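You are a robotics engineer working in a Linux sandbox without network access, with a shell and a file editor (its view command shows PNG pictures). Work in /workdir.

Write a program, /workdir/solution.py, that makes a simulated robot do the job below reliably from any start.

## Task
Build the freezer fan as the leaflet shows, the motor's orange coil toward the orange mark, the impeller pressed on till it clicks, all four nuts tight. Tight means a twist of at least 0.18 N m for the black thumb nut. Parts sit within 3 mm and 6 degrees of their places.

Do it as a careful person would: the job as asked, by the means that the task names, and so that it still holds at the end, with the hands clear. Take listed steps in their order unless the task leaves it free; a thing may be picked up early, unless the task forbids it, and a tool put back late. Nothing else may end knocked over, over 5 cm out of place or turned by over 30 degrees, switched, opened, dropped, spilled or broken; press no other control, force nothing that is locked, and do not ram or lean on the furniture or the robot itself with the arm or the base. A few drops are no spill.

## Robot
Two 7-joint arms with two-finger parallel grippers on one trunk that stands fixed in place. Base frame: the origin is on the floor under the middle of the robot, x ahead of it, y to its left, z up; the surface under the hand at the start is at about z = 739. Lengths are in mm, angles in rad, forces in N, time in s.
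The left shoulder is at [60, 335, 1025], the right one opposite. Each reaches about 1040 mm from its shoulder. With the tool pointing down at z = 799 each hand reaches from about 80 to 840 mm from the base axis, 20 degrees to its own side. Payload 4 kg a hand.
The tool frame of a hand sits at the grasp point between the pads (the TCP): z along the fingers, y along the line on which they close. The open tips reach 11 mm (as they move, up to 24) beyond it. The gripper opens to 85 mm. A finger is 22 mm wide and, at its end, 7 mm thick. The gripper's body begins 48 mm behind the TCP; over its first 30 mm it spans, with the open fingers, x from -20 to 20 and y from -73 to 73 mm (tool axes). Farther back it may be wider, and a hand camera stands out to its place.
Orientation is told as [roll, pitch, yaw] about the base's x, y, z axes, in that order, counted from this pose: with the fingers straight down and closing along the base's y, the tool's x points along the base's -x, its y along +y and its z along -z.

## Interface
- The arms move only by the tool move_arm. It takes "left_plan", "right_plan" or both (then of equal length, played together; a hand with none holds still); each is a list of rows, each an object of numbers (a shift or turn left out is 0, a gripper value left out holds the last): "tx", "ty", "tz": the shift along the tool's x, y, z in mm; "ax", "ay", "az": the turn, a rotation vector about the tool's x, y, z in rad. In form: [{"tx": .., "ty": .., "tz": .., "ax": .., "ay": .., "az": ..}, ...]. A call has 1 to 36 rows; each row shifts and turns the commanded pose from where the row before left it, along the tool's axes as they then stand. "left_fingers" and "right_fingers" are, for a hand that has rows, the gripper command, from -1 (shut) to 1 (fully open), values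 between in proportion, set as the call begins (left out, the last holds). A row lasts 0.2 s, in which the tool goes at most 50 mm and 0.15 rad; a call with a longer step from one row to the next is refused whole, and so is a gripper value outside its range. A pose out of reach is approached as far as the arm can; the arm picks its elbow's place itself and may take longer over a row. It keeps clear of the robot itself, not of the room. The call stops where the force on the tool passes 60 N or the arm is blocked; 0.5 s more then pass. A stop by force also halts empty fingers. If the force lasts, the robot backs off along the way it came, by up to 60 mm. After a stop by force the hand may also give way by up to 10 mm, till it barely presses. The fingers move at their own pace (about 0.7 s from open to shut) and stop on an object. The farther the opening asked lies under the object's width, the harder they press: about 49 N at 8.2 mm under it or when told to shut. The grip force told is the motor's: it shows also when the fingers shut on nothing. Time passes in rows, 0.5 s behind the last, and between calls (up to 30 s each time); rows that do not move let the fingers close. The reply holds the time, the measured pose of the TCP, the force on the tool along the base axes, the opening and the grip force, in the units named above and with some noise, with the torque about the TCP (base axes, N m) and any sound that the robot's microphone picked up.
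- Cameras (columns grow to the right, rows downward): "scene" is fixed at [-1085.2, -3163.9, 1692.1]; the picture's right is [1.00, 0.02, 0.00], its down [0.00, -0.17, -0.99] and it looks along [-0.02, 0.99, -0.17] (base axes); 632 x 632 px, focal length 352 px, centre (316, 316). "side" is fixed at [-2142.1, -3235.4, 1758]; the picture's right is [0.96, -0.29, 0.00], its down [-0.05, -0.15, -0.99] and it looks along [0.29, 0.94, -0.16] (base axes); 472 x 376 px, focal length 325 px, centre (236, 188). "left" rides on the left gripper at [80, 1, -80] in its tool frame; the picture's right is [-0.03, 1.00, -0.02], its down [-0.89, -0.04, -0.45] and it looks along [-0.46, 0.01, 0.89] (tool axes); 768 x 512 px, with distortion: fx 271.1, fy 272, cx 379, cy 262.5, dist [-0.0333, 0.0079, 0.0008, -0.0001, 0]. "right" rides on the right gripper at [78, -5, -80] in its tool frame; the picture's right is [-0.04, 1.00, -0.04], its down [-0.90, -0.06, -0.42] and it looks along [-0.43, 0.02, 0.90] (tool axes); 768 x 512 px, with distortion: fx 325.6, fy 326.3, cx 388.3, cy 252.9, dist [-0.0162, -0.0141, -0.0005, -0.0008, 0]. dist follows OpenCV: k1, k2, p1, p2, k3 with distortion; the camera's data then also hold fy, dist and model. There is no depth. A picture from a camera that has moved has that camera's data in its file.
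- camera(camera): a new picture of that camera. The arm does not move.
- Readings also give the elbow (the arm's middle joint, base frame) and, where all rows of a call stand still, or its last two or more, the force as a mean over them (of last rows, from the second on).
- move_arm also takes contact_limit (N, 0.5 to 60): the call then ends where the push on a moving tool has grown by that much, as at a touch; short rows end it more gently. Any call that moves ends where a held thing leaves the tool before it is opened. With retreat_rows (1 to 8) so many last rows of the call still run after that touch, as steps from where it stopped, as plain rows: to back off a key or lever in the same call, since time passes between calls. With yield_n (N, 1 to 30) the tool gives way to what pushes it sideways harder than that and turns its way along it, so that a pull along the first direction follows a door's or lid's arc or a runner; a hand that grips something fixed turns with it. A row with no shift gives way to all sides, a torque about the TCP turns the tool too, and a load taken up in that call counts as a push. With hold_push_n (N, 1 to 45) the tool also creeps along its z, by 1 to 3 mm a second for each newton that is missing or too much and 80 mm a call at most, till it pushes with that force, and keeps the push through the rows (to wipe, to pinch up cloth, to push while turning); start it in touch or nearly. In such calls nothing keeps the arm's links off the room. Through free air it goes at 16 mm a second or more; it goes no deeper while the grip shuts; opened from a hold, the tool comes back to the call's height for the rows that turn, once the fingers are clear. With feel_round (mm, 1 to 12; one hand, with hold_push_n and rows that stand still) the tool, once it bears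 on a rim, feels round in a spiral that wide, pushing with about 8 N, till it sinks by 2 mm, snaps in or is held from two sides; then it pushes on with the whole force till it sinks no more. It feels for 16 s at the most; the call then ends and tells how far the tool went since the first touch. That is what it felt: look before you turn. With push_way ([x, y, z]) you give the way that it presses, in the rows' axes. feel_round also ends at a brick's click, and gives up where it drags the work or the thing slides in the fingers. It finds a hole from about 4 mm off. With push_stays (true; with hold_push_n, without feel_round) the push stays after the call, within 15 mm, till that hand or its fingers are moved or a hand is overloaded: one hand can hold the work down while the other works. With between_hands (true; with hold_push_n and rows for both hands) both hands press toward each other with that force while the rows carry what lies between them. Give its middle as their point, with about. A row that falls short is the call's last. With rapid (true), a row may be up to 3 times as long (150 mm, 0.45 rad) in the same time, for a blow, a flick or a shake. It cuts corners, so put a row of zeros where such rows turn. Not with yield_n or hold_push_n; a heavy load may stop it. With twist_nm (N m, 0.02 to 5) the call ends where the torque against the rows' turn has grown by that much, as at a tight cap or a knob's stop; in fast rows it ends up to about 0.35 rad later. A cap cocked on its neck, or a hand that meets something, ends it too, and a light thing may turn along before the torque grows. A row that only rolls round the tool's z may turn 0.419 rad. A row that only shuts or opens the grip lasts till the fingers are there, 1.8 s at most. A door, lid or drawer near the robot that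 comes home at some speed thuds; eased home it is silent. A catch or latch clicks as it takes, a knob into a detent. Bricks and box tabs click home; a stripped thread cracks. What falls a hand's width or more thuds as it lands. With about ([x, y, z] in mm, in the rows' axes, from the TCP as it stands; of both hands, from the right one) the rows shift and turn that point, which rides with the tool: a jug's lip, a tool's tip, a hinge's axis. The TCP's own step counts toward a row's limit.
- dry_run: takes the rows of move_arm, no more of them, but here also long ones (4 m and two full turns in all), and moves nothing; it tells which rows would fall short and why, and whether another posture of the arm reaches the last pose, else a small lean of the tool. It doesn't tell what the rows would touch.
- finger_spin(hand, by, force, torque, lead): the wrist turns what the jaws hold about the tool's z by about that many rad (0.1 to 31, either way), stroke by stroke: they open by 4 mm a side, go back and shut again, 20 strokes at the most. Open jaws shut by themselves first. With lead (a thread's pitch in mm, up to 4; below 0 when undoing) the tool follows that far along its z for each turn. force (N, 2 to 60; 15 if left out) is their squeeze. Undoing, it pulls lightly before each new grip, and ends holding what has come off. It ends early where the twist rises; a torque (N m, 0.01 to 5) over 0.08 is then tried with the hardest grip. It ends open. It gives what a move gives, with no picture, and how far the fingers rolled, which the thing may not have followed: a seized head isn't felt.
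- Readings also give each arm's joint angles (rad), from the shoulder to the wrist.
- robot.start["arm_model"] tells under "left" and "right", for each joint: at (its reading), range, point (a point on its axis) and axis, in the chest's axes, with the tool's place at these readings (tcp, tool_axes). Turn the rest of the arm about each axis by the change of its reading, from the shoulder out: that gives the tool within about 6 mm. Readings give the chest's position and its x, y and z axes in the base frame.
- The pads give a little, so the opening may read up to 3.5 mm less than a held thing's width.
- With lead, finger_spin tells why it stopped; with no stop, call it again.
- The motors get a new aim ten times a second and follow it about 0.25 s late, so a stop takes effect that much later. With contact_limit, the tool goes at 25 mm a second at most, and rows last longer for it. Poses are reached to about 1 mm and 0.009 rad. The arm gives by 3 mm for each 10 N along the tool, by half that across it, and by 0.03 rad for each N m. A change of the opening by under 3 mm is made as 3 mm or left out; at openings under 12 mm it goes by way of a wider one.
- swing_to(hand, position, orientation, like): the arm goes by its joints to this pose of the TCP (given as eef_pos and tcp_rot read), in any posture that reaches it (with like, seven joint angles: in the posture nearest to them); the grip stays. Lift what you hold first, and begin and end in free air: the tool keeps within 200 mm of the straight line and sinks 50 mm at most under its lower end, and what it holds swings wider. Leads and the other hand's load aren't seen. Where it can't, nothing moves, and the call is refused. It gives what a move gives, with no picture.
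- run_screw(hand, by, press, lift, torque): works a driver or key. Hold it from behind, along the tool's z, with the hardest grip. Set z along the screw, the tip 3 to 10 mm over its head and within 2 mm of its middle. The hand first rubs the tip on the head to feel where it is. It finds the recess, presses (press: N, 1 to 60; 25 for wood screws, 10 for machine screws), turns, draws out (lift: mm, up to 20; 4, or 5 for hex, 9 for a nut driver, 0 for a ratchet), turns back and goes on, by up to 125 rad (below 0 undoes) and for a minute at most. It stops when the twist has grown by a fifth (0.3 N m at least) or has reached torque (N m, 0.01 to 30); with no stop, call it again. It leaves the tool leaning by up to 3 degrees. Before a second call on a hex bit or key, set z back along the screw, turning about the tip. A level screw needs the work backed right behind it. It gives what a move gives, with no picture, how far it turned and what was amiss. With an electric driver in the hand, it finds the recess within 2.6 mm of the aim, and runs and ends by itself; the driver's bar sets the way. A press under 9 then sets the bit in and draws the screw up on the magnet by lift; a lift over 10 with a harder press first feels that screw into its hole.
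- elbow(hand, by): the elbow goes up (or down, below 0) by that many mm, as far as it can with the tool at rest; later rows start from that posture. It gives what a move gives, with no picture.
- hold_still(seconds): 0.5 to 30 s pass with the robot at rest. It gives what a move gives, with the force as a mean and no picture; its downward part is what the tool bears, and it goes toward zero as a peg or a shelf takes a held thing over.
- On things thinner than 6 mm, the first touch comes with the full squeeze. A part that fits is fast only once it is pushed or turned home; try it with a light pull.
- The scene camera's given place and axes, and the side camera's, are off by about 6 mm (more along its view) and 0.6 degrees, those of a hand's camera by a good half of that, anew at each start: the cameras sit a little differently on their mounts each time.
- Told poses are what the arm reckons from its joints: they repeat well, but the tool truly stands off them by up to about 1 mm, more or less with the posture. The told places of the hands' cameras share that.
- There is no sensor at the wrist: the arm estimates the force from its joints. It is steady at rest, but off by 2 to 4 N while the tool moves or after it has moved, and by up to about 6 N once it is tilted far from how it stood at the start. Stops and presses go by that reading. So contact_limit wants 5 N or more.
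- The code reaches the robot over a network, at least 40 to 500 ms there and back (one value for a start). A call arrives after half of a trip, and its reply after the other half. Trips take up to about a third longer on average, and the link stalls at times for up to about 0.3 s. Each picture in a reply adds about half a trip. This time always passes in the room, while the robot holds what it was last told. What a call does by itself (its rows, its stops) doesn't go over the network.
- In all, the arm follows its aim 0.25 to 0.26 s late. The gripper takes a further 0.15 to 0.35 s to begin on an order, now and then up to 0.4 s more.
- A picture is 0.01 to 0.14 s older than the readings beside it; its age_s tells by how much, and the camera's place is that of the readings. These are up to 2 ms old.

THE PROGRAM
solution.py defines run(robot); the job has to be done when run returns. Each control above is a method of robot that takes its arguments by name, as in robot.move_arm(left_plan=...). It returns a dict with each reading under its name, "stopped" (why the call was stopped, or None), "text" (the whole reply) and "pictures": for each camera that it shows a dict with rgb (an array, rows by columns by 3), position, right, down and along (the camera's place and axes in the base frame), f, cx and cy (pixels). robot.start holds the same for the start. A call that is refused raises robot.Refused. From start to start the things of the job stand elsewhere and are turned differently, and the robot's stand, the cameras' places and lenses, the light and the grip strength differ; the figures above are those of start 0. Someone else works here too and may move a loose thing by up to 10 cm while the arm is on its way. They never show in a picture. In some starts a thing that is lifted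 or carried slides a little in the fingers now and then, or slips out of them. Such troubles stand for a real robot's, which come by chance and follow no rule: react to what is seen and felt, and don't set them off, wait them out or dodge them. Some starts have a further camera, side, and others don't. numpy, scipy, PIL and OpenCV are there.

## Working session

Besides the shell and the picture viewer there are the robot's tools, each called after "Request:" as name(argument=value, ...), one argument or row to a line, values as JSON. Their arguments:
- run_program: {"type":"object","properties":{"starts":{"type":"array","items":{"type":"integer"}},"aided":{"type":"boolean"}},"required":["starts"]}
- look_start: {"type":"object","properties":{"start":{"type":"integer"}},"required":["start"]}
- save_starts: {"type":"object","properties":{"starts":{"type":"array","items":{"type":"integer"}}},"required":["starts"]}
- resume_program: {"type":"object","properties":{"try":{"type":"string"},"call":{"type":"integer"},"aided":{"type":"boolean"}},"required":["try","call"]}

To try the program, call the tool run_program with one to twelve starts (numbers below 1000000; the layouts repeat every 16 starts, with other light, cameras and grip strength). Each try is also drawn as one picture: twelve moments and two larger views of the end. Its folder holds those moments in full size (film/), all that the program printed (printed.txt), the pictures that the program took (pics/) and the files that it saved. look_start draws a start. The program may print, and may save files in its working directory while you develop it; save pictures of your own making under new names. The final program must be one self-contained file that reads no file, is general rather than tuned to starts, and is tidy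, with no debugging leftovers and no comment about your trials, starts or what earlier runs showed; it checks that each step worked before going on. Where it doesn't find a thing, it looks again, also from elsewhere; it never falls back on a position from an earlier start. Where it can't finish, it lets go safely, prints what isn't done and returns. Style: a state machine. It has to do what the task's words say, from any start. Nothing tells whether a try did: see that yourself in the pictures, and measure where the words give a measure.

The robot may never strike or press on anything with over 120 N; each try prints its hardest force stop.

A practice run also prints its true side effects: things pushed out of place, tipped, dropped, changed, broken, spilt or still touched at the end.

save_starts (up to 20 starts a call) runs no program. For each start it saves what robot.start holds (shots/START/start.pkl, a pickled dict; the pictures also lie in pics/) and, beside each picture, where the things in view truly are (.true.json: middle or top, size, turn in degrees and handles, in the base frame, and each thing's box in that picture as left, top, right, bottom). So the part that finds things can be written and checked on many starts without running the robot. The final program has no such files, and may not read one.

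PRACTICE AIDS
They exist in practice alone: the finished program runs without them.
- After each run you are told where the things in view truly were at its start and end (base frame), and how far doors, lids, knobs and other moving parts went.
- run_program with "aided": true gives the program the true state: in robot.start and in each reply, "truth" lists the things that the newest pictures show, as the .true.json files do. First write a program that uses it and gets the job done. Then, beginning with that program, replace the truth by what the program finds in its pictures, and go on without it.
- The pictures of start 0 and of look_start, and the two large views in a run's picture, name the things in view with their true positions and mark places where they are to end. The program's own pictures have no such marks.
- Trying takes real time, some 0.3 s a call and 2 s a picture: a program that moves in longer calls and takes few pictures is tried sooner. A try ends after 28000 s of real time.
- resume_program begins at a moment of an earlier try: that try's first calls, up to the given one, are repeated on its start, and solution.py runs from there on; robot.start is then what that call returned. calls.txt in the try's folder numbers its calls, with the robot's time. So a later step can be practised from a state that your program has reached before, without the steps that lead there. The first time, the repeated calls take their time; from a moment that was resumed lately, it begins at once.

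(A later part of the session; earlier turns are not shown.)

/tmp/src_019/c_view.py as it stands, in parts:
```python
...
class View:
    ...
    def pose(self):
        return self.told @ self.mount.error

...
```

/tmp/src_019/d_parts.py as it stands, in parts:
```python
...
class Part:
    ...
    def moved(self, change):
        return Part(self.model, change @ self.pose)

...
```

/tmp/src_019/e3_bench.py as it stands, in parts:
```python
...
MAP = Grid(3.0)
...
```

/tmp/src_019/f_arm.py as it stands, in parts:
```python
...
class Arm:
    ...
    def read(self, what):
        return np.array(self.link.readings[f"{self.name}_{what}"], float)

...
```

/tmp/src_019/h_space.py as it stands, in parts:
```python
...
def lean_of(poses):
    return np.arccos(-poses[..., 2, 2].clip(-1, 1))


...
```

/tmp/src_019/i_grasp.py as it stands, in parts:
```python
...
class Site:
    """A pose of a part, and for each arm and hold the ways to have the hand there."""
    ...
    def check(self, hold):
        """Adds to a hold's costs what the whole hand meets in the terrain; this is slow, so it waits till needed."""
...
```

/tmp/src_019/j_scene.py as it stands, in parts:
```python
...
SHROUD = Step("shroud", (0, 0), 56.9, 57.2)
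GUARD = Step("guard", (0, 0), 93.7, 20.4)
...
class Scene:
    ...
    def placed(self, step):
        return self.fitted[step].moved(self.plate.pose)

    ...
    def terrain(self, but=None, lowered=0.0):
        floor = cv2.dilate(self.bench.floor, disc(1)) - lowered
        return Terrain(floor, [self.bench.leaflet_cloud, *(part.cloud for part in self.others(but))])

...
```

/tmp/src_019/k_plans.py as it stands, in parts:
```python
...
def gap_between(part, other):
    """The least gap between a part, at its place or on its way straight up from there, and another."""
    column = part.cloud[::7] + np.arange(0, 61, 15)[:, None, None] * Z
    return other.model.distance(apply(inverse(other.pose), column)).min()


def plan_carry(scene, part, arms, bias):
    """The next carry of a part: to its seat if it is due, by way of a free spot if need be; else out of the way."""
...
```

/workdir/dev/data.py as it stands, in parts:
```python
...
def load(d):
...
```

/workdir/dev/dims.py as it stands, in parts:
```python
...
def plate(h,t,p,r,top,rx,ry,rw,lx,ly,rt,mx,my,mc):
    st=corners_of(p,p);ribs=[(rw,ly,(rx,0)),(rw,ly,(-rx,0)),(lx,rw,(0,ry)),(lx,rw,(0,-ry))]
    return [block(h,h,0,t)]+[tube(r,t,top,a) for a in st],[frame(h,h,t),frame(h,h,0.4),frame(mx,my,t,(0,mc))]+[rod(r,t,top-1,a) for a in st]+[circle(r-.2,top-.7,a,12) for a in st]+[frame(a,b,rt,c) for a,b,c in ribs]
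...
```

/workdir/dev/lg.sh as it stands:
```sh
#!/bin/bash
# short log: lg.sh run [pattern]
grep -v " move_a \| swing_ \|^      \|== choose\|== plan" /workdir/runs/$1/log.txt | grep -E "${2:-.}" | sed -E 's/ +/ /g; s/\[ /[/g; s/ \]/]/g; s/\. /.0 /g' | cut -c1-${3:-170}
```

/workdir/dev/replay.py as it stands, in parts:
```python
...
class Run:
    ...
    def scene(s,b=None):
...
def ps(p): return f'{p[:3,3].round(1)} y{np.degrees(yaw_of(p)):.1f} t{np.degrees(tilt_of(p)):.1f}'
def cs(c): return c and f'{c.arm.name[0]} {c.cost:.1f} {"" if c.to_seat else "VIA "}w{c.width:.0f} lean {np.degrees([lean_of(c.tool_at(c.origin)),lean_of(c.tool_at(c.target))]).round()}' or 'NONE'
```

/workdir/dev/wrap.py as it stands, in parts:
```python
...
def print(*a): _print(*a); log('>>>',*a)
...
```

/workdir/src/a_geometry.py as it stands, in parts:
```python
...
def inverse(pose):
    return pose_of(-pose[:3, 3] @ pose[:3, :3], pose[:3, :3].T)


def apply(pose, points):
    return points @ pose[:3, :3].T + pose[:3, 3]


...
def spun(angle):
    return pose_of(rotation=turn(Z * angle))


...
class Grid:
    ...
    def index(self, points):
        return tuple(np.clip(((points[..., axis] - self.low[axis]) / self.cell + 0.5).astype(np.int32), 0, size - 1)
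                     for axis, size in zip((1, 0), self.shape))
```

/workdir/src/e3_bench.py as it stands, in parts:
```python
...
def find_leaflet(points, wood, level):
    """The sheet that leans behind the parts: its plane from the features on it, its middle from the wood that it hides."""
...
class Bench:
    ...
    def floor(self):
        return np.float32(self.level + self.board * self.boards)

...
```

```bash
cd /workdir; cat > /tmp/t.py <<'E'
exec(open('/workdir/dev/replay.py').read())
LF=pickle.load(open('/tmp/leaf.pkl','rb'))
def get(r):
    R=Run(r); p,w,l=LF[r][0][1]; R.bench.leaflet=find_leaflet(p,np.float32(w),l); return R
R=get('019_start260')
S=R.scene(R.states[-1][1]); p=[p for p in S.loose if p.model.name=='spacer'][0]
print([(o.model.name,round(gap_between(p,o))) for o in S.loose])
c=plan_carry(S,p,R.arms,{a:0 for a in R.arms}); print(cs(c))
S.loose=[p]; c=plan_carry(S,p,R.arms,{a:0 for a in R.arms}); print(cs(c))
R=get('019_start270')
S=R.scene(R.states[-1][1]); p=S.loose[0]; print(ps(p.pose),p.middle,ps(S.plate.pose),gap_between(p,S.plate)); P0=S.plate
for a in np.arange(0,-3.2,-0.4):
    sh=P0.pose@spun(a)@inverse(P0.pose); S.plate=P0.moved(sh); S.loose=[p.moved(sh)]
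    print(round(a,1),cs(plan_carry(S,S.loose[0],R.arms,{a:0 for a in R.arms})))
print(gap_between(p.moved(sh),S.placed(SHROUD)),gap_between(p.moved(sh),S.placed(GUARD)))
E
python /tmp/t.py | cut -c1-600
```

```text
[('shroud', 147), ('guard', 397), ('nut', 617), ('nut', 625), ('nut', 614), ('nut', 660), ('spacer', -2)]
NONE
NONE
[ 660.4 -115.5  742.1] y-5.9 t1.1 [ 660.25 -115.61  751.06] [595.4 -84.4 738.3] y-129.8 t0.1 -1.5074063860009046
0.0 NONE
-0.4 NONE
-0.8 NONE
-1.2 NONE
-1.6 NONE
-2.0 NONE
-2.4 NONE
-2.8 NONE
1.0373354774099894 14.568959627665532
```

```bash
cd /workdir; sed -n '/^def nut_model/,/^def [a-mo-z]/p;/^def plate_model/,/^def [a-oq-z]/p' src/d_parts.py; cat > /tmp/t.py <<'E'
exec(open('/workdir/dev/replay.py').read())
R=Run('019_start270')
S=R.scene(R.states[-1][1]); p=S.loose[0]; P0=S.plate; print(apply(inverse(P0.pose),p.middle))
for a in (0,-1.6,-2.4):
    sh=P0.pose@spun(a)@inverse(P0.pose); S.plate=P0.moved(sh); q=p.moved(sh); S.loose=[q]
    sunk = float(np.clip(S.bench.floor[MAP.index(q.middle)] - q.foot, -2, 2))
    s=Site(q,S.terrain(q,sunk),R.arms); n0=[np.isfinite(s.least[arm]).sum() for arm in R.arms]
    for h in np.flatnonzero(np.isfinite(np.minimum(*s.least.values()))): s.check(h)
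    print(a,n0,[np.isfinite(s.least[arm]).sum() for arm in R.arms])
    for arm in R.arms:
        h,b=np.nonzero(np.isfinite(s.costs[arm])); print(np.unique(np.degrees(lean_of(s.bases[b]@s.holds.tools[h])).round()))
E
python /tmp/t.py | cut -c1-600; dev/lg.sh 019_start270 'identify' 150 | tail -8
```

```text
def plate_model():
    ribs = [(1.5, 12.6, (33, 0)), (1.5, 12.6, (-33, 0)), (15.6, 1.5, (0, 27.1)), (15.6, 1.5, (0, -27.1))]
    return Model("base plate", "grey", [block(79, 79, 2.5, PLATE_TOP)],
                 [*(tube(3, PLATE_TOP, STUD_TOP, at) for at in STUDS), *(block(x, y, PLATE_TOP, 10, at) for x, y, at in ribs)],
                 [frame(79, 79, PLATE_TOP, step=4), frame(20, 8, PLATE_TOP, MARK),
                  *(rod(2.85, PLATE_TOP, STUD_TOP - 1, at, 4) for at in STUDS),
                  *(circle(2.1, STUD_TOP, at, 8) for at in STUDS)],
                 [((0, 0, 10.2), Y, 57.2, 0.0), ((0, 0, 10.2), X, 69, 0.2),
                  *(((*at, 106), axis, 5.8, 5.0) for at in STUDS for axis in (X, Y))], fold=4)


def cushion_model():
def nut_model():
    return Model("nut", "black", [tube(13.3, 3.5, 14.9, bore=3.2)], [tube(8, 0, 3.5, bore=3.2)],
                 [circle(13.7, 4.2), circle(13.6, 14.8), rod(14.1, 4, 14.9), circle(3.05, 15, count=24),
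                  circle(3.05, 0, count=24), circle(8, 0, count=20)],
                 [((0, 0, 9.2), X, 26.4, 0.0), ((0, 0, 7.4), Z, 14.9, 1.0)], rests=(Y * PI / 2, Y * PI))


def pads_model():
[-17.58  69.78  12.68]
0 [np.int64(84), np.int64(166)] [np.int64(0), np.int64(0)]
[]
[]
-1.6 [np.int64(158), np.int64(172)] [np.int64(0), np.int64(0)]
[]
[]
-2.4 [np.int64(172), np.int64(142)] [np.int64(0), np.int64(0)]
[]
[]
[587 p218] identify: nut [684.2 -77.9 746.2] y-6.5 t0.0 moved 95.1 s=0.41 TRUTH d=[24.2 37.1 0.5] y-112.0 t180 (2.4s)
[599 p224] identify: nut NONE [684.2 -77.9 746.2] y-6.5 t0.0 TRUTH d=[24.2 37.1 0.5] y-112.0 t180 (2.3s)
[621 p235] identify: nut [660.1 -115.2 744.6] y0.4 t0.0 moved 2.6 s=0.61 TRUTH d=[0.1 -0.2 -1.1] y-112.0 t180 (2.4s)
[633 p241] identify: nut [660.4 -115.5 744.7] y2.2 t0.0 moved 0.5 s=0.57 TRUTH d=[0.4 -0.5 -1.] y-112.0 t180 (2.4s)
[645 p247] identify: nut [660.3 -115.8 744.5] y-5.0 t0.0 moved 0.4 s=0.62 TRUTH d=[57.3 53.2 -94.2] y113.0 t0 (2.5s)
[696 p271] identify: nut [660.1 -115.8 744.9] y5.4 t0.0 moved 1.5 s=0.53 TRUTH d=[0.1 -0.8 -0.9] y-112.0 t180 (2.4s)
[708 p277] identify: nut [660.2 -115.7 744.5] y-8.3 t0.0 moved 0.4 s=0.57 TRUTH d=[0.2 -0.7 -1.2] y-112.0 t180 (2.5s)
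[720 p283] identify: nut [660.0 -115.4 744.5] y-6.9 t0.0 moved 0.3 s=0.59 TRUTH d=[0.0 -0.4 -1.3] y-112.0 t180 (2.7s)
```

```bash
cd /workdir; cat src/c_view.py | sed -n 1,112p; cat src/e2_fit.py; sed -n '1,/^def in_hand/p' src/e4_find.py; sed -n '/^def contrast/,$p' src/e4_find.py
```

```text
# ---------------------------------------------------------------------------------------- pictures


@dataclass(eq=False)
class Mount:
    """What all pictures of a hand camera share."""
    error: np.ndarray = field(default_factory=pose_of)  # how it truly stands against its told pose
    rise: float = 0.0  # by so much its arm reckons things higher than both arms do on average


class View:
    """One picture of a hand camera, with the poses of the camera and of the hand that took it."""

    def __init__(self, picture, mount, told, tool, opening):
        self.rgb = np.ascontiguousarray(picture["rgb"], np.uint8)
        self.focal = np.array([picture["f"], picture.get("fy", picture["f"])], float)
        self.centre = np.array([picture["cx"], picture["cy"]], float)
        self.dist = np.array(picture.get("dist", np.zeros(5)), float)
        self.picture, self.mount, self.told, self.tool, self.opening = picture, mount, told, tool, opening

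    @property
    def pose(self):
        return self.told @ self.mount.error

    @property
    def eye(self):
        return self.pose[:3, 3]

    def project(self, points):
        local = (points - self.eye) @ self.pose[:3, :3]
        depth = np.maximum(local[..., 2], 1.0)
        x, y = local[..., 0] / depth, local[..., 1] / depth
        k1, k2, p1, p2, k3 = self.dist
        r2 = x * x + y * y
        gain = 1 + r2 * (k1 + r2 * (k2 + r2 * k3))
        flat = np.stack([x * gain + 2 * p1 * x * y + p2 * (r2 + 2 * x * x),
                         y * gain + 2 * p2 * x * y + p1 * (r2 + 2 * y * y)], -1)
        faithful = (depth > 10) & (r2 < 3.0) & (1 + r2 * (3 * k1 + 5 * k2 * r2) > 0.7)
        return np.where(faithful[..., None], flat * self.focal + self.centre, -99.0)

    def gains(self, points):
        """The pixels by which each point's image moves for a mm along x, y and z."""
        return 10 * (self.project(points[:, None] + 0.1 * np.eye(3)) - self.project(points)[:, None]).transpose(0, 2, 1)

    def rays(self, pixels):
        """Directions through the pixels, in the camera's own axes."""
        matrix = np.array([[self.focal[0], 0, self.centre[0]], [0, self.focal[1], self.centre[1]], [0, 0, 1]])
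        flat = cv2.undistortPointsIter(np.asarray(pixels, float).reshape(-1, 1, 2), matrix, self.dist,
                                       None, None, (cv2.TERM_CRITERIA_COUNT, 20, 0))[:, 0]
        return np.c_[flat, np.ones(len(flat))]

    def framed(self, pixels):
        return ((pixels > 4) & (pixels < np.array(self.rgb.shape[1::-1]) - 5)).all(-1)

    @cached_property
    def unhidden(self):
        """A mask of the pixels that the hand itself does not cover."""
        height, width = self.rgb.shape[:2]
        pixels = np.dstack(np.meshgrid(np.arange(1.5, width, 4), np.arange(1.5, height, 4)))
        camera = inverse(self.tool) @ self.pose
        ends = apply(camera, 300 * self.rays(pixels))
        hidden = sum(solid.crossed(camera[:3, 3], ends) for solid in finger_solids(self.opening, 1.2))
        return cv2.resize(np.uint8(hidden < 0.01).reshape(pixels.shape[:2]), (width, height))

    def shows(self, points):
        """Which points lie in the picture and not behind the hand."""
        pixels = self.project(points)
        framed = self.framed(pixels)
        columns, rows = np.moveaxis(np.where(framed[..., None], pixels + 0.5, 0).astype(int), -1, 0)
        return framed & (self.unhidden[rows, columns] > 0)

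    @property
    @lru_cache(maxsize=6)
    def slopes(self):
        smooth = blur(self.rgb, 0.8)
        return [cv2.Sobel(smooth, -1, *order, scale=1 / 8) for order in ((1, 0), (0, 1))]

    @cached_property
    def faint(self):
        """The slope under which an edge is hardly told from the grain."""
        across, down = self.slopes
        return 1.0 + 2.0 * float(np.sqrt(np.percentile((across ** 2 + down ** 2).sum(2)[::4, ::4], 40)))

    @cached_property
    def grain(self):
        """For each pixel the doubled angle of its edge, as cosine and sine times its clearness (up to 1000)."""
        across, down = self.slopes
        xx, yy, xy = (across ** 2).sum(2), (down ** 2).sum(2), (across * down).sum(2)
        total = xx + yy + 0.3 * blur(xx + yy, 2.0) + (1.5 * self.faint) ** 2
        return np.int16(1000 * np.dstack([(xx - yy) / total, 2 * xy / total]))

    def tint(self, colour):
        """How much of a colour each pixel has; only differences within a picture mean anything."""
        red, green, blue = cv2.split(np.log(blur(self.rgb, 0.7) + 15))
        if colour == "wiry":
            return 5 * blur(np.minimum(np.abs(green - blur(green, 2.5)), 0.12), 4)
        return {"white": blue, "black": -green, "green": green - np.maximum(red, blue), "orange": red - green,
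                "grey": blue - red}[colour]

    def edges_across(self, pixels, normals, span):
        """The edges met along each normal: their offsets in pixels and their clearness (0 where there is none)."""
        offsets = np.arange(-span, span + 0.1, 0.5)
        spots = pixels[:, None] + normals[:, None] * offsets[:, None]
        across, down = (sample(slope, spots) for slope in self.slopes)
        nx, ny = normals[:, :1, None], normals[:, 1:, None]
        slope, askew = norm(across * nx + down * ny), norm(down * nx - across * ny)
        before, here, after = slope[:, :-4], slope[:, 2:-2], slope[:, 4:]
        peak = (here > slope[:, 1:-3]) & (here >= slope[:, 3:-1]) & (here > before) & (here > after)
        shift = 0.5 * (after - before) / np.maximum(2 * here - before - after, 1e-6)
        clear = here ** 2 / (here ** 2 + 9 * askew[:, 2:-2] ** 2 + self.faint ** 2)
        rank = np.sqrt(here / (slope.max(1, keepdims=True) + 1e-6))
        return offsets[2:-2] + np.where(peak, shift, 0), np.where(peak, clear * clear * rank, 0)
# ------------------------------------------------------------------------------- fitting by edges

# Leeways: by how much a pose may be off, as shifts along and turns about three axes.
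LOOSE = (6, 6, 6, 0.1, 0.1, 0.15)
RESTING = (6, 6, 1.5, 0.05, 0.05, 0.15)
LEVEL = (3, 3, 1.5, 0.002, 0.002, 0.1)
SLID = (3, 3, 0.3, 0.002, 0.002, 0.03)
GROUNDED = (3, 3, 0.01, 0.001, 0.001, 0.03)
HELD = (0.6, 1, 0.4, 0.005, 0.015, 0.02)
SLIPPED = (1.5, 1, 5, 0.02, 0.2, 0.05)


def edge_terms(part, view, others, span):
    """The part's visible edge points, the pixels by which each moves per mm, and the picture's edges near each."""
    seen = part.visible(view, others)
    if seen.sum() < 8:
        return None
    points, along = (rows[seen] for rows in part.outline(view.eye))
    pixels, gains = view.project(points), view.gains(points)
    normals = unit(np.einsum("nij,nj->ni", gains, along))[:, ::-1] * (1, -1)
    offsets, clear = view.edges_across(pixels, normals, span)
    best = np.argsort(-clear, axis=1)[:, :5]
    return (points, np.einsum("ni,nij->nj", normals, gains),
            np.take_along_axis(offsets, best, 1), np.take_along_axis(clear, best, 1))


def levers(points, gains, axes):
    """Pixels per shift along and per turn about the given axes."""
    local = gains @ axes[:3, :3]
    return np.hstack([local, np.cross(apply(inverse(axes), points), local)])


def nudge(numbers):
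    return pose_of(numbers[:3], turn(numbers[3:6]))


def agree(effects, offsets, clear, leeway, gone, spreads):
    """The change of some numbers that lays edge points on edges, each point choosing softly among those near it."""
    step, stiffness = np.zeros(len(leeway)), 1 / np.square(leeway)
    for spread in spreads:
        weights = clear * np.exp(-0.5 * ((offsets - (effects @ step)[:, None]) / spread) ** 2)
        total = weights.sum(1)
        aim, trust = (weights * offsets).sum(1) / (total + 1e-9), 0.3 * total / (total + 0.15)
        step = np.linalg.solve((effects.T * trust) @ effects + np.diag(stiffness), (effects.T * trust) @ aim - stiffness * gone)
    return step


def narrowing(widest):
    return np.geomspace(widest, 0.8, 18).reshape(3, 6)


def support(part, views, others=()):
    """The share of the part's visible edges that the pictures bear out."""
    terms = [term for view in views if (term := edge_terms(part, view, others, 5))]
    hits = [np.minimum(2.5 * clear, 1) * np.exp(-0.5 * offsets ** 2) for _, _, offsets, clear in terms]
    return float(np.concatenate(hits).max(1).mean()) if hits else 0.0


def fit(part, views, leeway, others=(), axes=None, widest=3.0):
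    """The part, moved onto its edges in the pictures; leeway is the likely shift and turn along the axes."""
    axes, gone = pose_of(part.middle) if axes is None else axes, np.zeros(6)
    for spreads in narrowing(widest):
        terms = [term for view in views if (term := edge_terms(part, view, others, round(2 * spreads[0]) + 3))]
        if not terms:
            break
        points, gains, offsets, clear = map(np.concatenate, zip(*terms))
        step = agree(levers(points, gains, axes), offsets, clear, leeway, gone, spreads)
        part, gone = Part(part.model, axes @ nudge(step) @ inverse(axes) @ part.pose), gone + step
    return part


def fit_with_scale(part, views):
    """The part, moved and sized till it lies on its edges in the pictures."""
    gone = np.zeros(7)
    for spreads in narrowing(3.0):
        terms = [term for view in views if (term := edge_terms(part, view, (), 9))]
        points, gains, offsets, clear = map(np.concatenate, zip(*terms))
        effects = np.c_[levers(points, gains, part.pose), dot(points - part.pose[:3, 3], gains)]
        step = agree(effects, offsets, clear, (*LOOSE, 0.03), gone, spreads)
        part, gone = Part(part.model.sized(part.model.scale * (1 + step[6])), part.pose @ nudge(step)), gone + step
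    return part


# ----------------------------------------------------------------------------------- finding parts

CONTRASTS = {"white": 0.2, "black": 0.22, "green": 0.12, "orange": 0.4, "grey": 0.15, "wiry": 0.12}
SEEN = 0.42  # the support from which a part counts as being there


def best_views(views, point, count=6):
    """The views that show a point largest and most from above."""
    showing = [view for view in views if view.shows(point)]
    return sorted(showing, key=lambda view: norm(view.eye - point) ** 3 / (view.eye - point)[2] ** 2)[:count]


def topside(part):
    """Points under the coloured surface that is seen from above."""
    probes = apply(part.pose, part.model.probes)
    cover = part.crossed(part.middle + (0.01, 0.01, 2000), probes, part.model.painted)
    return probes[cover < np.percentile(cover, 3) + 2]


def background(values, known, reach):
    """The median around each cell; unknown cells count as high and low in turn, which leaves it unbiased."""
    levels = np.where(known, np.clip(128 + 60 * (values - (usual := np.median(values[known]))), 0, 255),
                      255 * (np.indices(values.shape).sum(0) % 2))
    return usual + (cv2.medianBlur(np.uint8(levels), 2 * reach + 1) - 127.5) / 60


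def hunches(model, rest, views, floor, region):
    """Spots of the floor where something of the model's size and colour stands out, the clearest first."""
    face = topside(Part(model, model.lying(rest, 0.0, np.zeros(3))))
    size = norm(face[:, :2]).max() / MAP.cell
    total, weights = np.zeros((2, *MAP.shape), np.float32)
    for view in views:
        tint, weight = laid_flat(view, view.tint(model.colour), floor + face[:, 2].mean())
        total += weight * np.clip(tint - background(tint, weight > 0, int(2 * size) + 5), 0, 0.7)
        weights += weight
    reach = int(size) + 4
    ring_of = np.rint(norm(np.indices((2 * reach + 1,) * 2).T - reach)).astype(int)
    rings = np.rint(norm(face[:, :2]) / MAP.cell).astype(int)
    kernel = blur(np.bincount(rings, minlength=2 * reach)[ring_of] / np.bincount(ring_of.ravel())[ring_of] / len(rings), 1.0)
    match = cv2.filter2D(region * total / (weights + 0.15), -1, kernel - 0.7 * kernel.mean())
    peaks = (match > 0.03) & (match >= cv2.dilate(match, disc(2 + size / 4)))
    return MAP.points(floor)[peaks][np.argsort(-match[peaks])]


def best_match(parts, shifts, views):
    """Of a part in several turns about the vertical, each shifted in several ways, the one whose edges match best."""
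    above = parts[0].middle + (0.01, 0.01, 2000)
    open_rows = np.flatnonzero(parts[0].crossed(above, parts[0].outline(above, 1.2)[0]) < 12)
    chosen = np.random.default_rng(0).permutation(open_rows)[:140]
    score, shifts = np.zeros((len(parts), len(shifts))), np.float32(shifts)
    for view in views:
        points, along = (np.concatenate([rows[chosen] for rows in both]) for both in zip(*(part.outline(view.eye) for part in parts)))
        pixels, gains = view.project(points), view.gains(points)
        u, v = unit(np.einsum("nij,nj->ni", gains, along)).T
        wanted = np.float32(np.c_[v * v - u * u, -2 * u * v] * view.shows(points)[:, None])
        grain = sample(view.grain, np.float32(pixels[:, None]) + shifts @ np.float32(gains.transpose(0, 2, 1)))
        score += (grain[..., 0] * wanted[:, :1] + grain[..., 1] * wanted[:, 1:]).reshape(len(parts), len(chosen), -1).sum(1)
    best, shift = np.unravel_index(np.argmax(score), score.shape)
    return Part(parts[0].model, pose_of(shifts[shift]) @ parts[best].pose)


def lay_near(model, rest, spot, views, floor):
    """The part on one of its faces near a spot, on one of the floor's levels there."""
    step, count = 2 + model.radius / 80, int(3 + model.radius / 14)
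    across = np.arange(-count, count + 1) * step
    under = floor[MAP.index(spot + polar(0.6 * model.radius, np.arange(8) * TAU / 8))] - spot[2]
    parts = [Part(model, model.lying(rest, yaw, spot)) for yaw in np.arange(0, model.sector(rest), 1.8 * step / model.radius)]
    return best_match(parts, list(itertools.product(across, across, np.unique(np.round([0, *under])))), views)


def refit(part, views, others=(), leeway=LOOSE):
    """The best of several fits that start around the part's pose, and its support."""
    shifts = [np.zeros(3), *polar(3.5, np.arange(6) * TAU / 6), *polar(7, (np.arange(6) + 0.5) * TAU / 6)]
    fits = [fit(Part(part.model, pose_of(shift) @ part.pose), views, leeway, others) for shift in shifts]
    best = fit(max(fits, key=lambda each: support(each, views, others)), views, leeway, others, widest=1.5)
    return best, support(best, views, others)


def levelled(part, views, others):
    """The part set level, unless the pictures clearly show that it is tilted."""
    about = pose_of(part.middle)
    axis = part.pose[:3, 2] * np.sign(part.pose[2, 2])
    level = fit(part.moved(about @ pose_of(rotation=turn(swing(axis, Z))) @ inverse(about)), views, LEVEL, others, widest=1.5)
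    return level if part.upright and support(level, views, others) > support(part, views, others) - 0.04 else part


def in_hand(load, view, others):
def contrast(part, views, others=()):
    """By how much the part has more of its colour than what lies around it, in units of the least that is usual."""
    probes, gaps = topside(part), []
    for view in views:
        hidden = part.crossed(view.eye, probes, part.model.plain) + sum(other.crossed(view.eye, probes) for other in others)
        inside = probes[view.shows(probes) & (hidden < 3)]
        around = part.middle + polar(part.model.radius + 5, np.arange(24) * TAU / 24) @ view.pose[:3, :3].T
        if len(inside) > 3 and (shown := view.shows(around)).sum() > 5:
            tint = view.tint(part.model.colour)
            gaps.append(sample(tint, view.project(inside)[None]).mean() - np.median(sample(tint, view.project(around[shown])[None])))
    return float(np.median(gaps)) / CONTRASTS[part.model.colour] if gaps else 0.0


def likelihood(part, views, others):
    """The part's support, less a little if it does not stand the usual way up."""
    return support(part, views, others) - (0.0 if part.upright else part.model.doubt)


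def overlap(part, other):
    """Whether two parts would be in each other's way."""
    if norm(part.middle - other.middle) > part.model.radius + other.model.radius:
        return False
    return (other.model.distance(apply(inverse(other.pose), part.cloud[::5])) < 0.1).mean() > 0.12 or \
        (part.model.distance(apply(inverse(part.pose), other.cloud[::5])) < -2.5).sum() > 3


def caught(part, views, others, level):
    """A part that left the fingers at its pose, where it has come to rest under there, perhaps askew; or None."""
    chance, across, found = np.random.default_rng(0), np.arange(-15, 16, 3.0), [(0.0, None)]
    shifts = list(itertools.product(across, across, (-3, 0, 3)))
    for drop in np.linspace(0, part.foot - level, 40):
        guess = part.moved(pose_of(-Z * drop))
        for size in chance.choice((0.05, 0.2, 0.35)) * np.array([1, 0.4, 0.2]):
            about = pose_of(guess.middle)
            tipped = [guess.moved(about @ pose_of(rotation=turn(by)) @ inverse(about)) for by in chance.normal(0, size, (30, 3))]
            guess = best_match([guess, *tipped], shifts, views)
        guess = fit(fit(guess, views, LOOSE, others), views, LOOSE, others)
        if not any(overlap(guess, other) for other in others):
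            found.append((support(guess, views, others), guess))
    score, best = max(found, key=lambda pair: pair[0])
    return best if score > SEEN else None


def sightings(model, rests, views, floor, region, others, count=1):
    """Up to so many parts of a kind that the pictures show in a region, the surest first."""
    found = []
    for rest in rests:
        for spot in hunches(model, rest, views, floor, region)[:3 + 2 * count]:
            if near := best_views(views, spot):
                part = fit(lay_near(model, rest, spot, near, floor), near, RESTING, others)
                found.append((likelihood(part, near, others) * min(1.0, contrast(part, near, others)), part))
    kept = []
    for score, part in sorted(found, key=lambda pair: -pair[0]):
        if score > 0.33 and len(kept) < count and not any(overlap(part, other) for other in [*others, *kept]):
            kept.append(part)
    return kept
```

```bash
cd /workdir && wc -l src/*.py && cat src/f_arm.py
```

```text
   125 src/a_geometry.py
   108 src/b_shapes.py
   130 src/c_view.py
   225 src/d_parts.py
    64 src/e1_stereo.py
    83 src/e2_fit.py
   107 src/e3_bench.py
   163 src/e4_find.py
   200 src/f_arm.py
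   120 src/h_space.py
   134 src/i_grasp.py
   198 src/j_scene.py
   118 src/k_plans.py
   220 src/l_worker.py
   310 src/m_job.py
  2305 total
# -------------------------------------------------------------------------------------------- arms

UPPER_ARM, FOREARM, WRIST_TO_TCP = 420.8, 314.4, 309.5
LONGEST_STRETCH = 726.0
ELBOW_UP = (0, 0, 0, 1.8, 0, 1.3, 1.57)
WIDE_OPEN = 85.0
SQUEEZE, SLACK = 9.0, 10.0  # the opening lies so far under a part's width to grip it, and over it to pass it

Posture = namedtuple("Posture", "stretch bend sideways twist elbow")


def wrist_of(poses):
    return poses[..., :3, 3] - WRIST_TO_TCP * poses[..., :3, 2]


class Setback(Exception):
    """A step did not work; the job looks again and tries anew."""


class Link:
    """The robot's controls, with the newest readings and all sounds kept."""

    def __init__(self, robot):
        self.robot = robot
        self.readings = dict(robot.start)
        self.sounds = ""

    def call(self, control, **arguments):
        try:
            reply = getattr(self.robot, control)(**arguments)
        except self.robot.Refused as refusal:
            raise Setback(f"{control} was refused: {refusal}") from refusal
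        self.readings.update(reply)
        self.sounds += " ".join(row for row in reply["text"].splitlines() if row.startswith("heard"))
        return reply


def camera_pose(picture):
    axes = np.array([picture["right"], picture["down"], picture["along"]]).T
    return pose_of(picture["position"], Rotation.from_matrix(axes).as_matrix())


class Arm:
    """One arm, worked with its elbow up. Rows are relative, so the commanded pose is tracked in `aim`."""

    def __init__(self, link, name):
        self.link, self.name = link, name
        self.shoulder = np.add(link.readings["arm_model"][name]["point"][1], link.readings["chest position"])
        self.side = np.sign(self.shoulder[1])
        self.aim = self.pose
        self.mount = Mount()
        self.camera = inverse(self.pose) @ camera_pose(link.readings["pictures"][name])
        self.home = self.stance(np.array([290, self.side * 315, 1060]), PI)
        self.home_joints = self.home_elbow = None
        self.strained = 0  # so many moves in a row have run into a joint's end
        self.room = (-np.inf, np.inf)  # short of this x, the arm keeps within this y

    def read(self, what):
        return np.array(self.link.readings[f"{self.name}_{what}"], float)

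    @property
    def pose(self):
        return pose_of(self.read("eef_pos"), Rotation.from_euler("xyz", self.read("tcp_rot")).as_matrix() @ DOWN)

    @property
    def opening(self):
        return float(self.read("width"))

    @property
    def parked(self):
        return norm(self.aim[:3, 3] - self.home[:3, 3]) < 10

    def grips(self, width):
        return max(width - SQUEEZE + 0.5, 1.5) < self.opening < width + 3 and self.read("grasp_force") > 2

    def bearing(self, points):
        return np.arctan2(points[..., 1] - self.shoulder[1], points[..., 0] - self.shoulder[0])

    def stance(self, position, roll, lean=(0, 0, 0)):
        """A tool pose from its lean and its roll; at roll 0, the wrist's stop, the camera is on the shoulder's side."""
        leaning = turn(lean)
        wrist = position + leaning[:, 2] * WRIST_TO_TCP
        return pose_of(position, leaning @ turn(Z * (self.bearing(wrist) + roll)) @ DOWN)

    def roll_and_lean(self, pose):
        lean = swing(-Z, pose[:3, 2])
        roll = yaw_of(turn(lean).T @ pose[:3, :3] @ DOWN) - self.bearing(wrist_of(pose))
        about = PI + self.posture(pose).twist
        return about + wrap(roll - about), lean

    def posture(self, poses, outward=0.0):
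        """How the arm stands at each pose; the elbow swivels a little against the wrist's twist and lean."""
        fingers, camera_side = poses[..., :3, 2], poses[..., :3, 0]
        out = wrist_of(poses) - self.shoulder
        stretch, leftward = norm(out), unit(np.cross(Z, out))
        along = (UPPER_ARM ** 2 - FOREARM ** 2 + stretch[..., None] ** 2) / (2 * stretch[..., None])
        arch, upward = np.sqrt(np.maximum(UPPER_ARM ** 2 - along ** 2, 0)), np.cross(unit(out), leftward)
        forearm = unit(out - along * unit(out) - arch * upward)
        sideways = np.arctan2(dot(fingers, leftward), dot(fingers, np.cross(leftward, forearm)))
        twist = np.arctan2(dot(np.cross(camera_side, forearm), fingers), dot(forearm, camera_side))
        swivel = (self.side * (outward - 0.15) - 0.15 * twist - 0.5 * dot(fingers, leftward))[..., None]
        elbow = self.shoulder + along * unit(out) + arch * (np.cos(swivel) * upward + np.sin(swivel) * leftward)
        return Posture(stretch, np.arccos(dot(forearm, fingers).clip(-1, 1)), sideways, twist, elbow)

    def reaches(self, poses, lift=0.0):
        """Whether each pose, also when lifted, keeps the joints off their stops and the arm in its room."""
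        stretch, bend, sideways, twist, elbow = self.posture(poses, outward=0.25)
        wrist = wrist_of(poses)
        tests = [stretch > 300, stretch < LONGEST_STRETCH, bend > 0.3, bend < 1.92, np.abs(sideways) < 1.7,
                 np.abs(twist) < 2.75, wrist[..., 0] > 200, norm(wrist[..., :2] - self.home[:2, 3] * (1, -1)) > 220]
        tests += [(point[..., 0] - 60 > self.room[0]) | (point[..., 1] + 60 < self.room[1])
                  for point in (elbow, wrist, (poses @ self.camera)[..., :3, 3])]
        return np.all(tests, 0) & (self.reaches(raised(poses, lift)) if lift else True)

    def route(self, start, goal, step):
        """Poses on the straight way, rolling the way round that does not pass the wrist's stop."""
        (roll, lean), (last_roll, last_lean) = self.roll_and_lean(start), self.roll_and_lean(goal)
        count = max(1, int(np.ceil(norm(goal[:3, 3] - start[:3, 3]) / step)))
        while True:
            poses = [self.stance(start[:3, 3] + share * (goal[:3, 3] - start[:3, 3]), roll + share * (last_roll - roll),
                                 lean + share * (last_lean - lean)) for share in np.linspace(0, 1, count + 1)]
            if all(norm(rotvec_of(inverse(a) @ b)) < min(0.14, 0.03 * step) for a, b in itertools.pairwise(poses)):
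                return poses[1:]
            count += 1 + count // 8

    def play(self, poses, opening=None, **options):
        """Runs through the poses, one row each, and gives the last reply; it ends at the first stop."""
        if opening is not None:
            options[f"{self.name}_fingers"] = float(np.clip(2 * opening / WIDE_OPEN - 1, -1, 1))
        for first in range(0, len(poses), 36):
            rows, batch = [], poses[first:first + 36]
            for before, after in itertools.pairwise([self.aim, *batch]):
                change = inverse(before) @ after
                numbers = np.round([*change[:3, 3], *rotvec_of(change)], 6).tolist()
                rows.append(dict(zip(("tx", "ty", "tz", "ax", "ay", "az"), numbers)))
            reply = self.link.call("move_arm", **{f"{self.name}_plan": rows}, **options)
            self.strained = self.strained + 1 if "out of reach" in reply["text"] else 0
            if reply["stopped"] or self.strained or "hold_push_n" in options:
                self.aim = self.pose
                break
            self.aim = batch[-1]
        return reply

    def move(self, *goals, step=40.0, opening=None):
        """Goes through free air by way of the goals."""
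        poses = [self.aim]
        for goal in goals:
            poses += self.route(poses[-1], goal, step)
        reply = self.play([*poses[1:], goals[-1]], opening)
        if reply["stopped"] or self.strained:
            raise Setback(f"the {self.name} arm stopped on its way: {reply['stopped'] or 'out of reach'}")
        off = inverse(self.aim) @ self.pose
        self.aim = self.aim @ pose_of(0.5 * off[:3, 3], turn(0.5 * rotvec_of(off)))

    def feel(self, goal, limit=7.0, gently=12.0):
        """Goes straight to the goal, its last stretch slowly, or till it touches; gives the way that is left."""
        way = goal[:3, 3] - self.aim[:3, 3]
        poses = self.route(self.aim, pose_of(-gently * unit(way)) @ goal, 5.0) if norm(way) > gently + 5 else []
        reply = self.play(poses + self.route([self.aim, *poses][-1], goal, 2.0), contact_limit=limit)
        if self.strained or "left the tool" in reply["text"]:
            raise Setback(f"the {self.name} arm stopped on its way: {reply['stopped'] or 'out of reach'}")
        return float((goal[:3, 3] - self.pose[:3, 3]) @ unit(way))

    def press(self, force, **options):
        """Pushes straight down, however the hand leans."""
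        self.play([self.aim] * 5, hold_push_n=force, push_way=(-self.aim[2, :3]).round(4).tolist(), **options)

    def fingers(self, opening):
        self.play([self.aim] * 5, opening)

    def grip(self, width):
        self.fingers(max(width - SQUEEZE, 0))
        if not self.grips(width):
            raise Setback(f"the fingers closed to {self.opening:.1f} mm on a width of {width:.1f} mm")

    def control(self, name, **arguments):
        reply = self.link.call(name, hand=self.name, **arguments)
        self.aim = self.pose
        return reply

    def swing_to(self, pose, like):
        orientation = Rotation.from_matrix(pose[:3, :3] @ DOWN).as_euler("xyz")
        self.control("swing_to", position=pose[:3, 3].tolist(), orientation=orientation.tolist(), like=list(map(float, like)))

    def unfold(self):
        """Swings from however the arm stands into the posture that all other moves keep, and parks."""
        self.swing_to(pose_of((350 - 50 * self.side, 335 * self.side, 1060), turn(Z * self.side * PI / 2) @ DOWN), ELBOW_UP)
        self.move(self.home, opening=WIDE_OPEN)
        self.home_joints, self.home_elbow = self.read("joint angles"), self.read("elbow")

    def twist_on(self):
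        """Rolls the hand a little in the tightening sense, and gives the twist (N m) that it then feels."""
        self.play([self.aim @ spun(angle) for angle in (0.04, 0.08)])
        return self.read("moment")[2]

    def look(self):
        picture = self.link.call("camera", camera=self.name)["pictures"][self.name]
        return View(picture, self.mount, camera_pose(picture), self.pose, self.opening)
```

```bash
cd /workdir && cat src/a_geometry.py && cat src/h_space.py
```

```text
"""Builds the freezer fan in the leaflet's order.

The hand cameras are calibrated on the bench's grain, the parts are found by fitting their edges in
several pictures, and a state machine (class Job) then fetches, fits and checks one part after another.
Lengths are in mm, angles in rad; a pose is a 4 x 4 matrix in the base frame.
"""
import itertools
from collections import Counter, namedtuple
from dataclasses import dataclass, field, replace
from functools import cache, cached_property, lru_cache

import cv2
import numpy as np
from scipy import ndimage
from scipy.optimize import least_squares
from scipy.sparse.csgraph import dijkstra
from scipy.spatial.transform import Rotation

# ---------------------------------------------------------------------------------------- geometry

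PI, TAU = np.pi, 2 * np.pi
X, Y, Z = np.eye(3)
DOWN = np.diag([-1.0, 1.0, -1.0])


def norm(v):
    return np.linalg.norm(v, axis=-1)


def dot(a, b):
    return (a * b).sum(-1)


def unit(v):
    return v / np.maximum(norm(v), 1e-9)[..., None]


def wrap(angle):
    return (angle + PI) % TAU - PI


def turn(rotvec):
    return Rotation.from_rotvec(rotvec).as_matrix()


def rotvec_of(matrix):
    return Rotation.from_matrix(matrix[..., :3, :3]).as_rotvec()


def pose_of(position=(0, 0, 0), rotation=None):
    pose = np.eye(4)
    pose[:3, 3] = position
    if rotation is not None:
        pose[:3, :3] = rotation
    return pose


def inverse(pose):
    return pose_of(-pose[:3, 3] @ pose[:3, :3], pose[:3, :3].T)


def apply(pose, points):
    return points @ pose[:3, :3].T + pose[:3, 3]


def raised(pose, by):
    return pose_of(Z * by) @ pose


def spun(angle):
    return pose_of(rotation=turn(Z * angle))


def swing(source, target):
    """The shortest turn that takes one unit vector to another, as a rotation vector."""
    axis = np.cross(source, target)
    return unit(axis) * np.arctan2(norm(axis), source @ target)


def tilt_of(pose):
    return np.arccos(np.clip(pose[2, 2], -1, 1))


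def yaw_of(pose):
    return np.arctan2(pose[1, 0], pose[0, 0])


def polar(radius, angle, z=0.0):
    return np.stack(np.broadcast_arrays(radius * np.cos(angle), radius * np.sin(angle), z), -1)


def blur(image, sigma):
    return cv2.GaussianBlur(np.asarray(image, np.float32), (0, 0), sigma)


def disc(radius):
    size = 2 * int(round(radius)) + 1
    return cv2.getStructuringElement(cv2.MORPH_ELLIPSE, (size, size))


def sample(image, pixels):
    """Bilinear values at an array of pixels with two leading axes; zero outside the image."""
    return cv2.remap(image, np.ascontiguousarray(pixels, np.float32), None, cv2.INTER_LINEAR)


@dataclass
class Grid:
    """Square cells over the ground that the arms can reach; rows run along y, columns along x."""
    cell: float
    low: tuple = (150.0, -760.0)
    high: tuple = (1150.0, 760.0)

    @property
    def shape(self):
        return tuple(np.ceil(np.subtract(self.high, self.low)[::-1] / self.cell).astype(int))

    def points(self, z):
        rows, columns = np.indices(self.shape)
        return np.dstack([columns * self.cell + self.low[0], rows * self.cell + self.low[1], np.full(self.shape, z)])

    def index(self, points):
        return tuple(np.clip(((points[..., axis] - self.low[axis]) / self.cell + 0.5).astype(np.int32), 0, size - 1)
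                     for axis, size in zip((1, 0), self.shape))


# ------------------------------------------------------------------------------------- free space


class Terrain:
    """The height of whatever stands on the bench. What keeps above it can also come and go straight up."""
    grid = Grid(1.5)

    def __init__(self, floor, clouds):
        self.maps = {0: np.float32(floor)[MAP.index(self.grid.points(0))]}
        for cloud in clouds:
            np.maximum.at(self.maps[0], self.grid.index(cloud), cloud[:, 2].astype(np.float32))

    def widened(self, margin):
        if margin not in self.maps:
            step = min(margin, 6)
            self.maps[margin] = cv2.dilate(self.widened(margin - step), disc(step / self.grid.cell))
        return self.maps[margin]

    def depth(self, poses, cloud, margin):
        """For each pose, how far the cloud dips into the terrain when that is widened by the margin."""
        heights, depths = self.widened(margin), [np.zeros(0)]
        cloud = np.c_[cloud, np.ones(len(cloud))].astype(np.float32)
        for first in range(0, len(poses), 200):
            points = cloud @ np.asarray(poses[first:first + 200], np.float32)[:, :3].transpose(0, 2, 1)
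            depths.append((heights[self.grid.index(points)] - points[..., 2]).max(1))
        return np.concatenate(depths)


@cache
def hand_cloud(opening):
    """Points on the fingers, the gripper's body, the cameras and the wrist, in the tool's frame."""
    body = [block(16, 18, -100, -66, (80, 0)), block(30, 10, -140, -85, (60, 0)), block(45, 48, -185, -130, (35, 0)),
            tube(48, -WRIST_TO_TCP - 40, -150)]
    solids = finger_solids(opening) + [solid.grown(4.0) for solid in body]
    return np.vstack([solid.cloud(4.0) if solid.pose[2, 3] > tip_reach(opening) - 30 else
                      solid.grown(2.0).cloud(7.0 if solid.pose[2, 3] > -100 else 20.0) for solid in solids])


def at_height(pose, z):
    return raised(pose, z - pose[2, 3])


def overpass(arm, start, goal, terrain, cloud, step):
    """Poses that go up, over all that is in the way with room to spare, and down to the goal."""
    poses = np.array([start, *arm.route(start, goal, step)])
    needed = poses[:, 2, 3] + terrain.depth(poses, cloud, 18) + 14
    gone = norm(poses[:, :2, 3] - start[:2, 3]) + 4.0 * np.arange(len(poses))
    needed = (needed - 0.4 * np.maximum(np.abs(gone - gone[:, None]) - 1.5 * step, 0)).max(1)
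    needed = np.minimum(np.maximum.accumulate(needed), np.maximum.accumulate(needed[::-1])[::-1])
    poses[:, 2, 3] = np.maximum(poses[:, 2, 3], needed)
    rise, sink = [[poses[end]] * 2 * int(poses[end, 2, 3] > pose[2, 3] + 1) for end, pose in ((0, start), (-1, goal))]
    return [*rise, *poses[1:], *sink[1:], goal]


def travel(arm, goal, terrain, load=None, opening=None):
    """Takes the hand, and the load given in its frame, over the terrain; the fingers move once it is clear."""
    clouds = [hand_cloud(round(width)) for width in {arm.opening, arm.opening if opening is None else opening}]
    step = 25.0 if load else 45.0
    poses = overpass(arm, arm.aim, goal, terrain, np.vstack(clouds + ([load.cloud[::3]] if load else [])), 0.85 * step)
    if opening is not None and norm(poses[0][:2, 3] - arm.aim[:2, 3]) < 0.1 and abs(opening - arm.opening) > 3:
        arm.move(poses[0], step=step)
    arm.move(*poses, step=step, opening=opening)


LEANS = [np.zeros(3)] + [polar(size, angle) for size in (0.22, 0.45, 0.7) for angle in np.arange(10) * TAU / 10]
SIGHT = turn(-Y * 0.38) @ Z


def stances(arm, position):
    return np.array([arm.stance(position, roll, lean) for roll in np.linspace(0.8, TAU - 0.8, 13) for lean in LEANS])


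def eased(arm, pose, lift=0.0):
    """The pose, with its lean changed no more than it takes for the arm to reach it."""
    roll, lean = arm.roll_and_lean(pose)
    poses = np.array([arm.stance(pose[:3, 3], roll, lean + 0.6 * change) for change in LEANS])
    return poses[arm.reaches(poses, lift).argmax()]


def lean_of(poses):
    return np.arccos(-poses[..., 2, 2].clip(-1, 1))


def outlook(arm, target, distance, terrain, earlier=()):
    """A free pose that shows the target clear of the open fingers, from another side than the earlier views."""
    ranges = distance + np.array([0, 30, 70, 120, 200])
    poses = np.repeat(stances(arm, target), len(ranges), 0)
    ranges, sights = np.resize(ranges, len(poses)), poses[:, :3, :3] @ SIGHT
    poses[:, :3, 3] = target - ranges[:, None] * sights - poses[:, :3, :3] @ arm.camera[:3, 3]
    free = arm.reaches(poses, 30)
    free[free] = terrain.depth(poses[free], hand_cloud(WIDE_OPEN)[::3], 18) < -15
    if not free.any():
        return None
    cost = (3 * np.maximum(np.arccos(-sights[:, 2]) - 0.5, 0) + 0.3 * lean_of(poses) + ranges / 90
            + 0.15 * norm(rotvec_of(inverse(arm.aim) @ poses)) + norm(poses[:, :3, 3] - arm.aim[:3, 3]) / 1500)
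    if earlier:
        cost -= 2.5 * np.minimum(np.min([norm(sights - unit(target - view.eye)) for view in earlier], 0), 0.75)
    return poses[np.where(free, cost, np.inf).argmin()]


HAND_BALLS = np.array([(0, 0, 10, 30), (0, 20, -25, 30), (0, -20, -25, 30), (0, 32, -55, 36), (0, -32, -55, 36),
                       (0, 0, -85, 48), (0, 0, -120, 52), (0, 0, -170, 62), (0, 0, -235, 60), (0, 0, -310, 65),
                       (80, 0, -85, 32), (55, 0, -150, 55)])


def balls(arm, poses):
    """For each pose, balls that cover the hand and the forearm: their middles and radii."""
    wrist, shares = wrist_of(poses)[:, None], np.linspace(0.2, 1, 5)[:, None]
    hand = HAND_BALLS[:, :3] @ poses[:, :3, :3].transpose(0, 2, 1) + poses[:, None, :3, 3]
    middles = np.hstack([hand, wrist + shares * (arm.posture(poses).elbow[:, None] - wrist)])
    return middles, np.broadcast_to(np.r_[HAND_BALLS[:, 3], 55 + 50 * shares[:, 0]], middles.shape[:2])


def clearances(arm, poses, other_arm, other_poses):
    """For each pose of one arm, the gap to the other arm in the nearest of its poses."""
    middles, radii = balls(other_arm, other_poses)
    return np.array([(norm(own[:, None, None] - middles) - size[:, None, None] - radii).min()
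                     for own, size in zip(*balls(arm, poses))])
```

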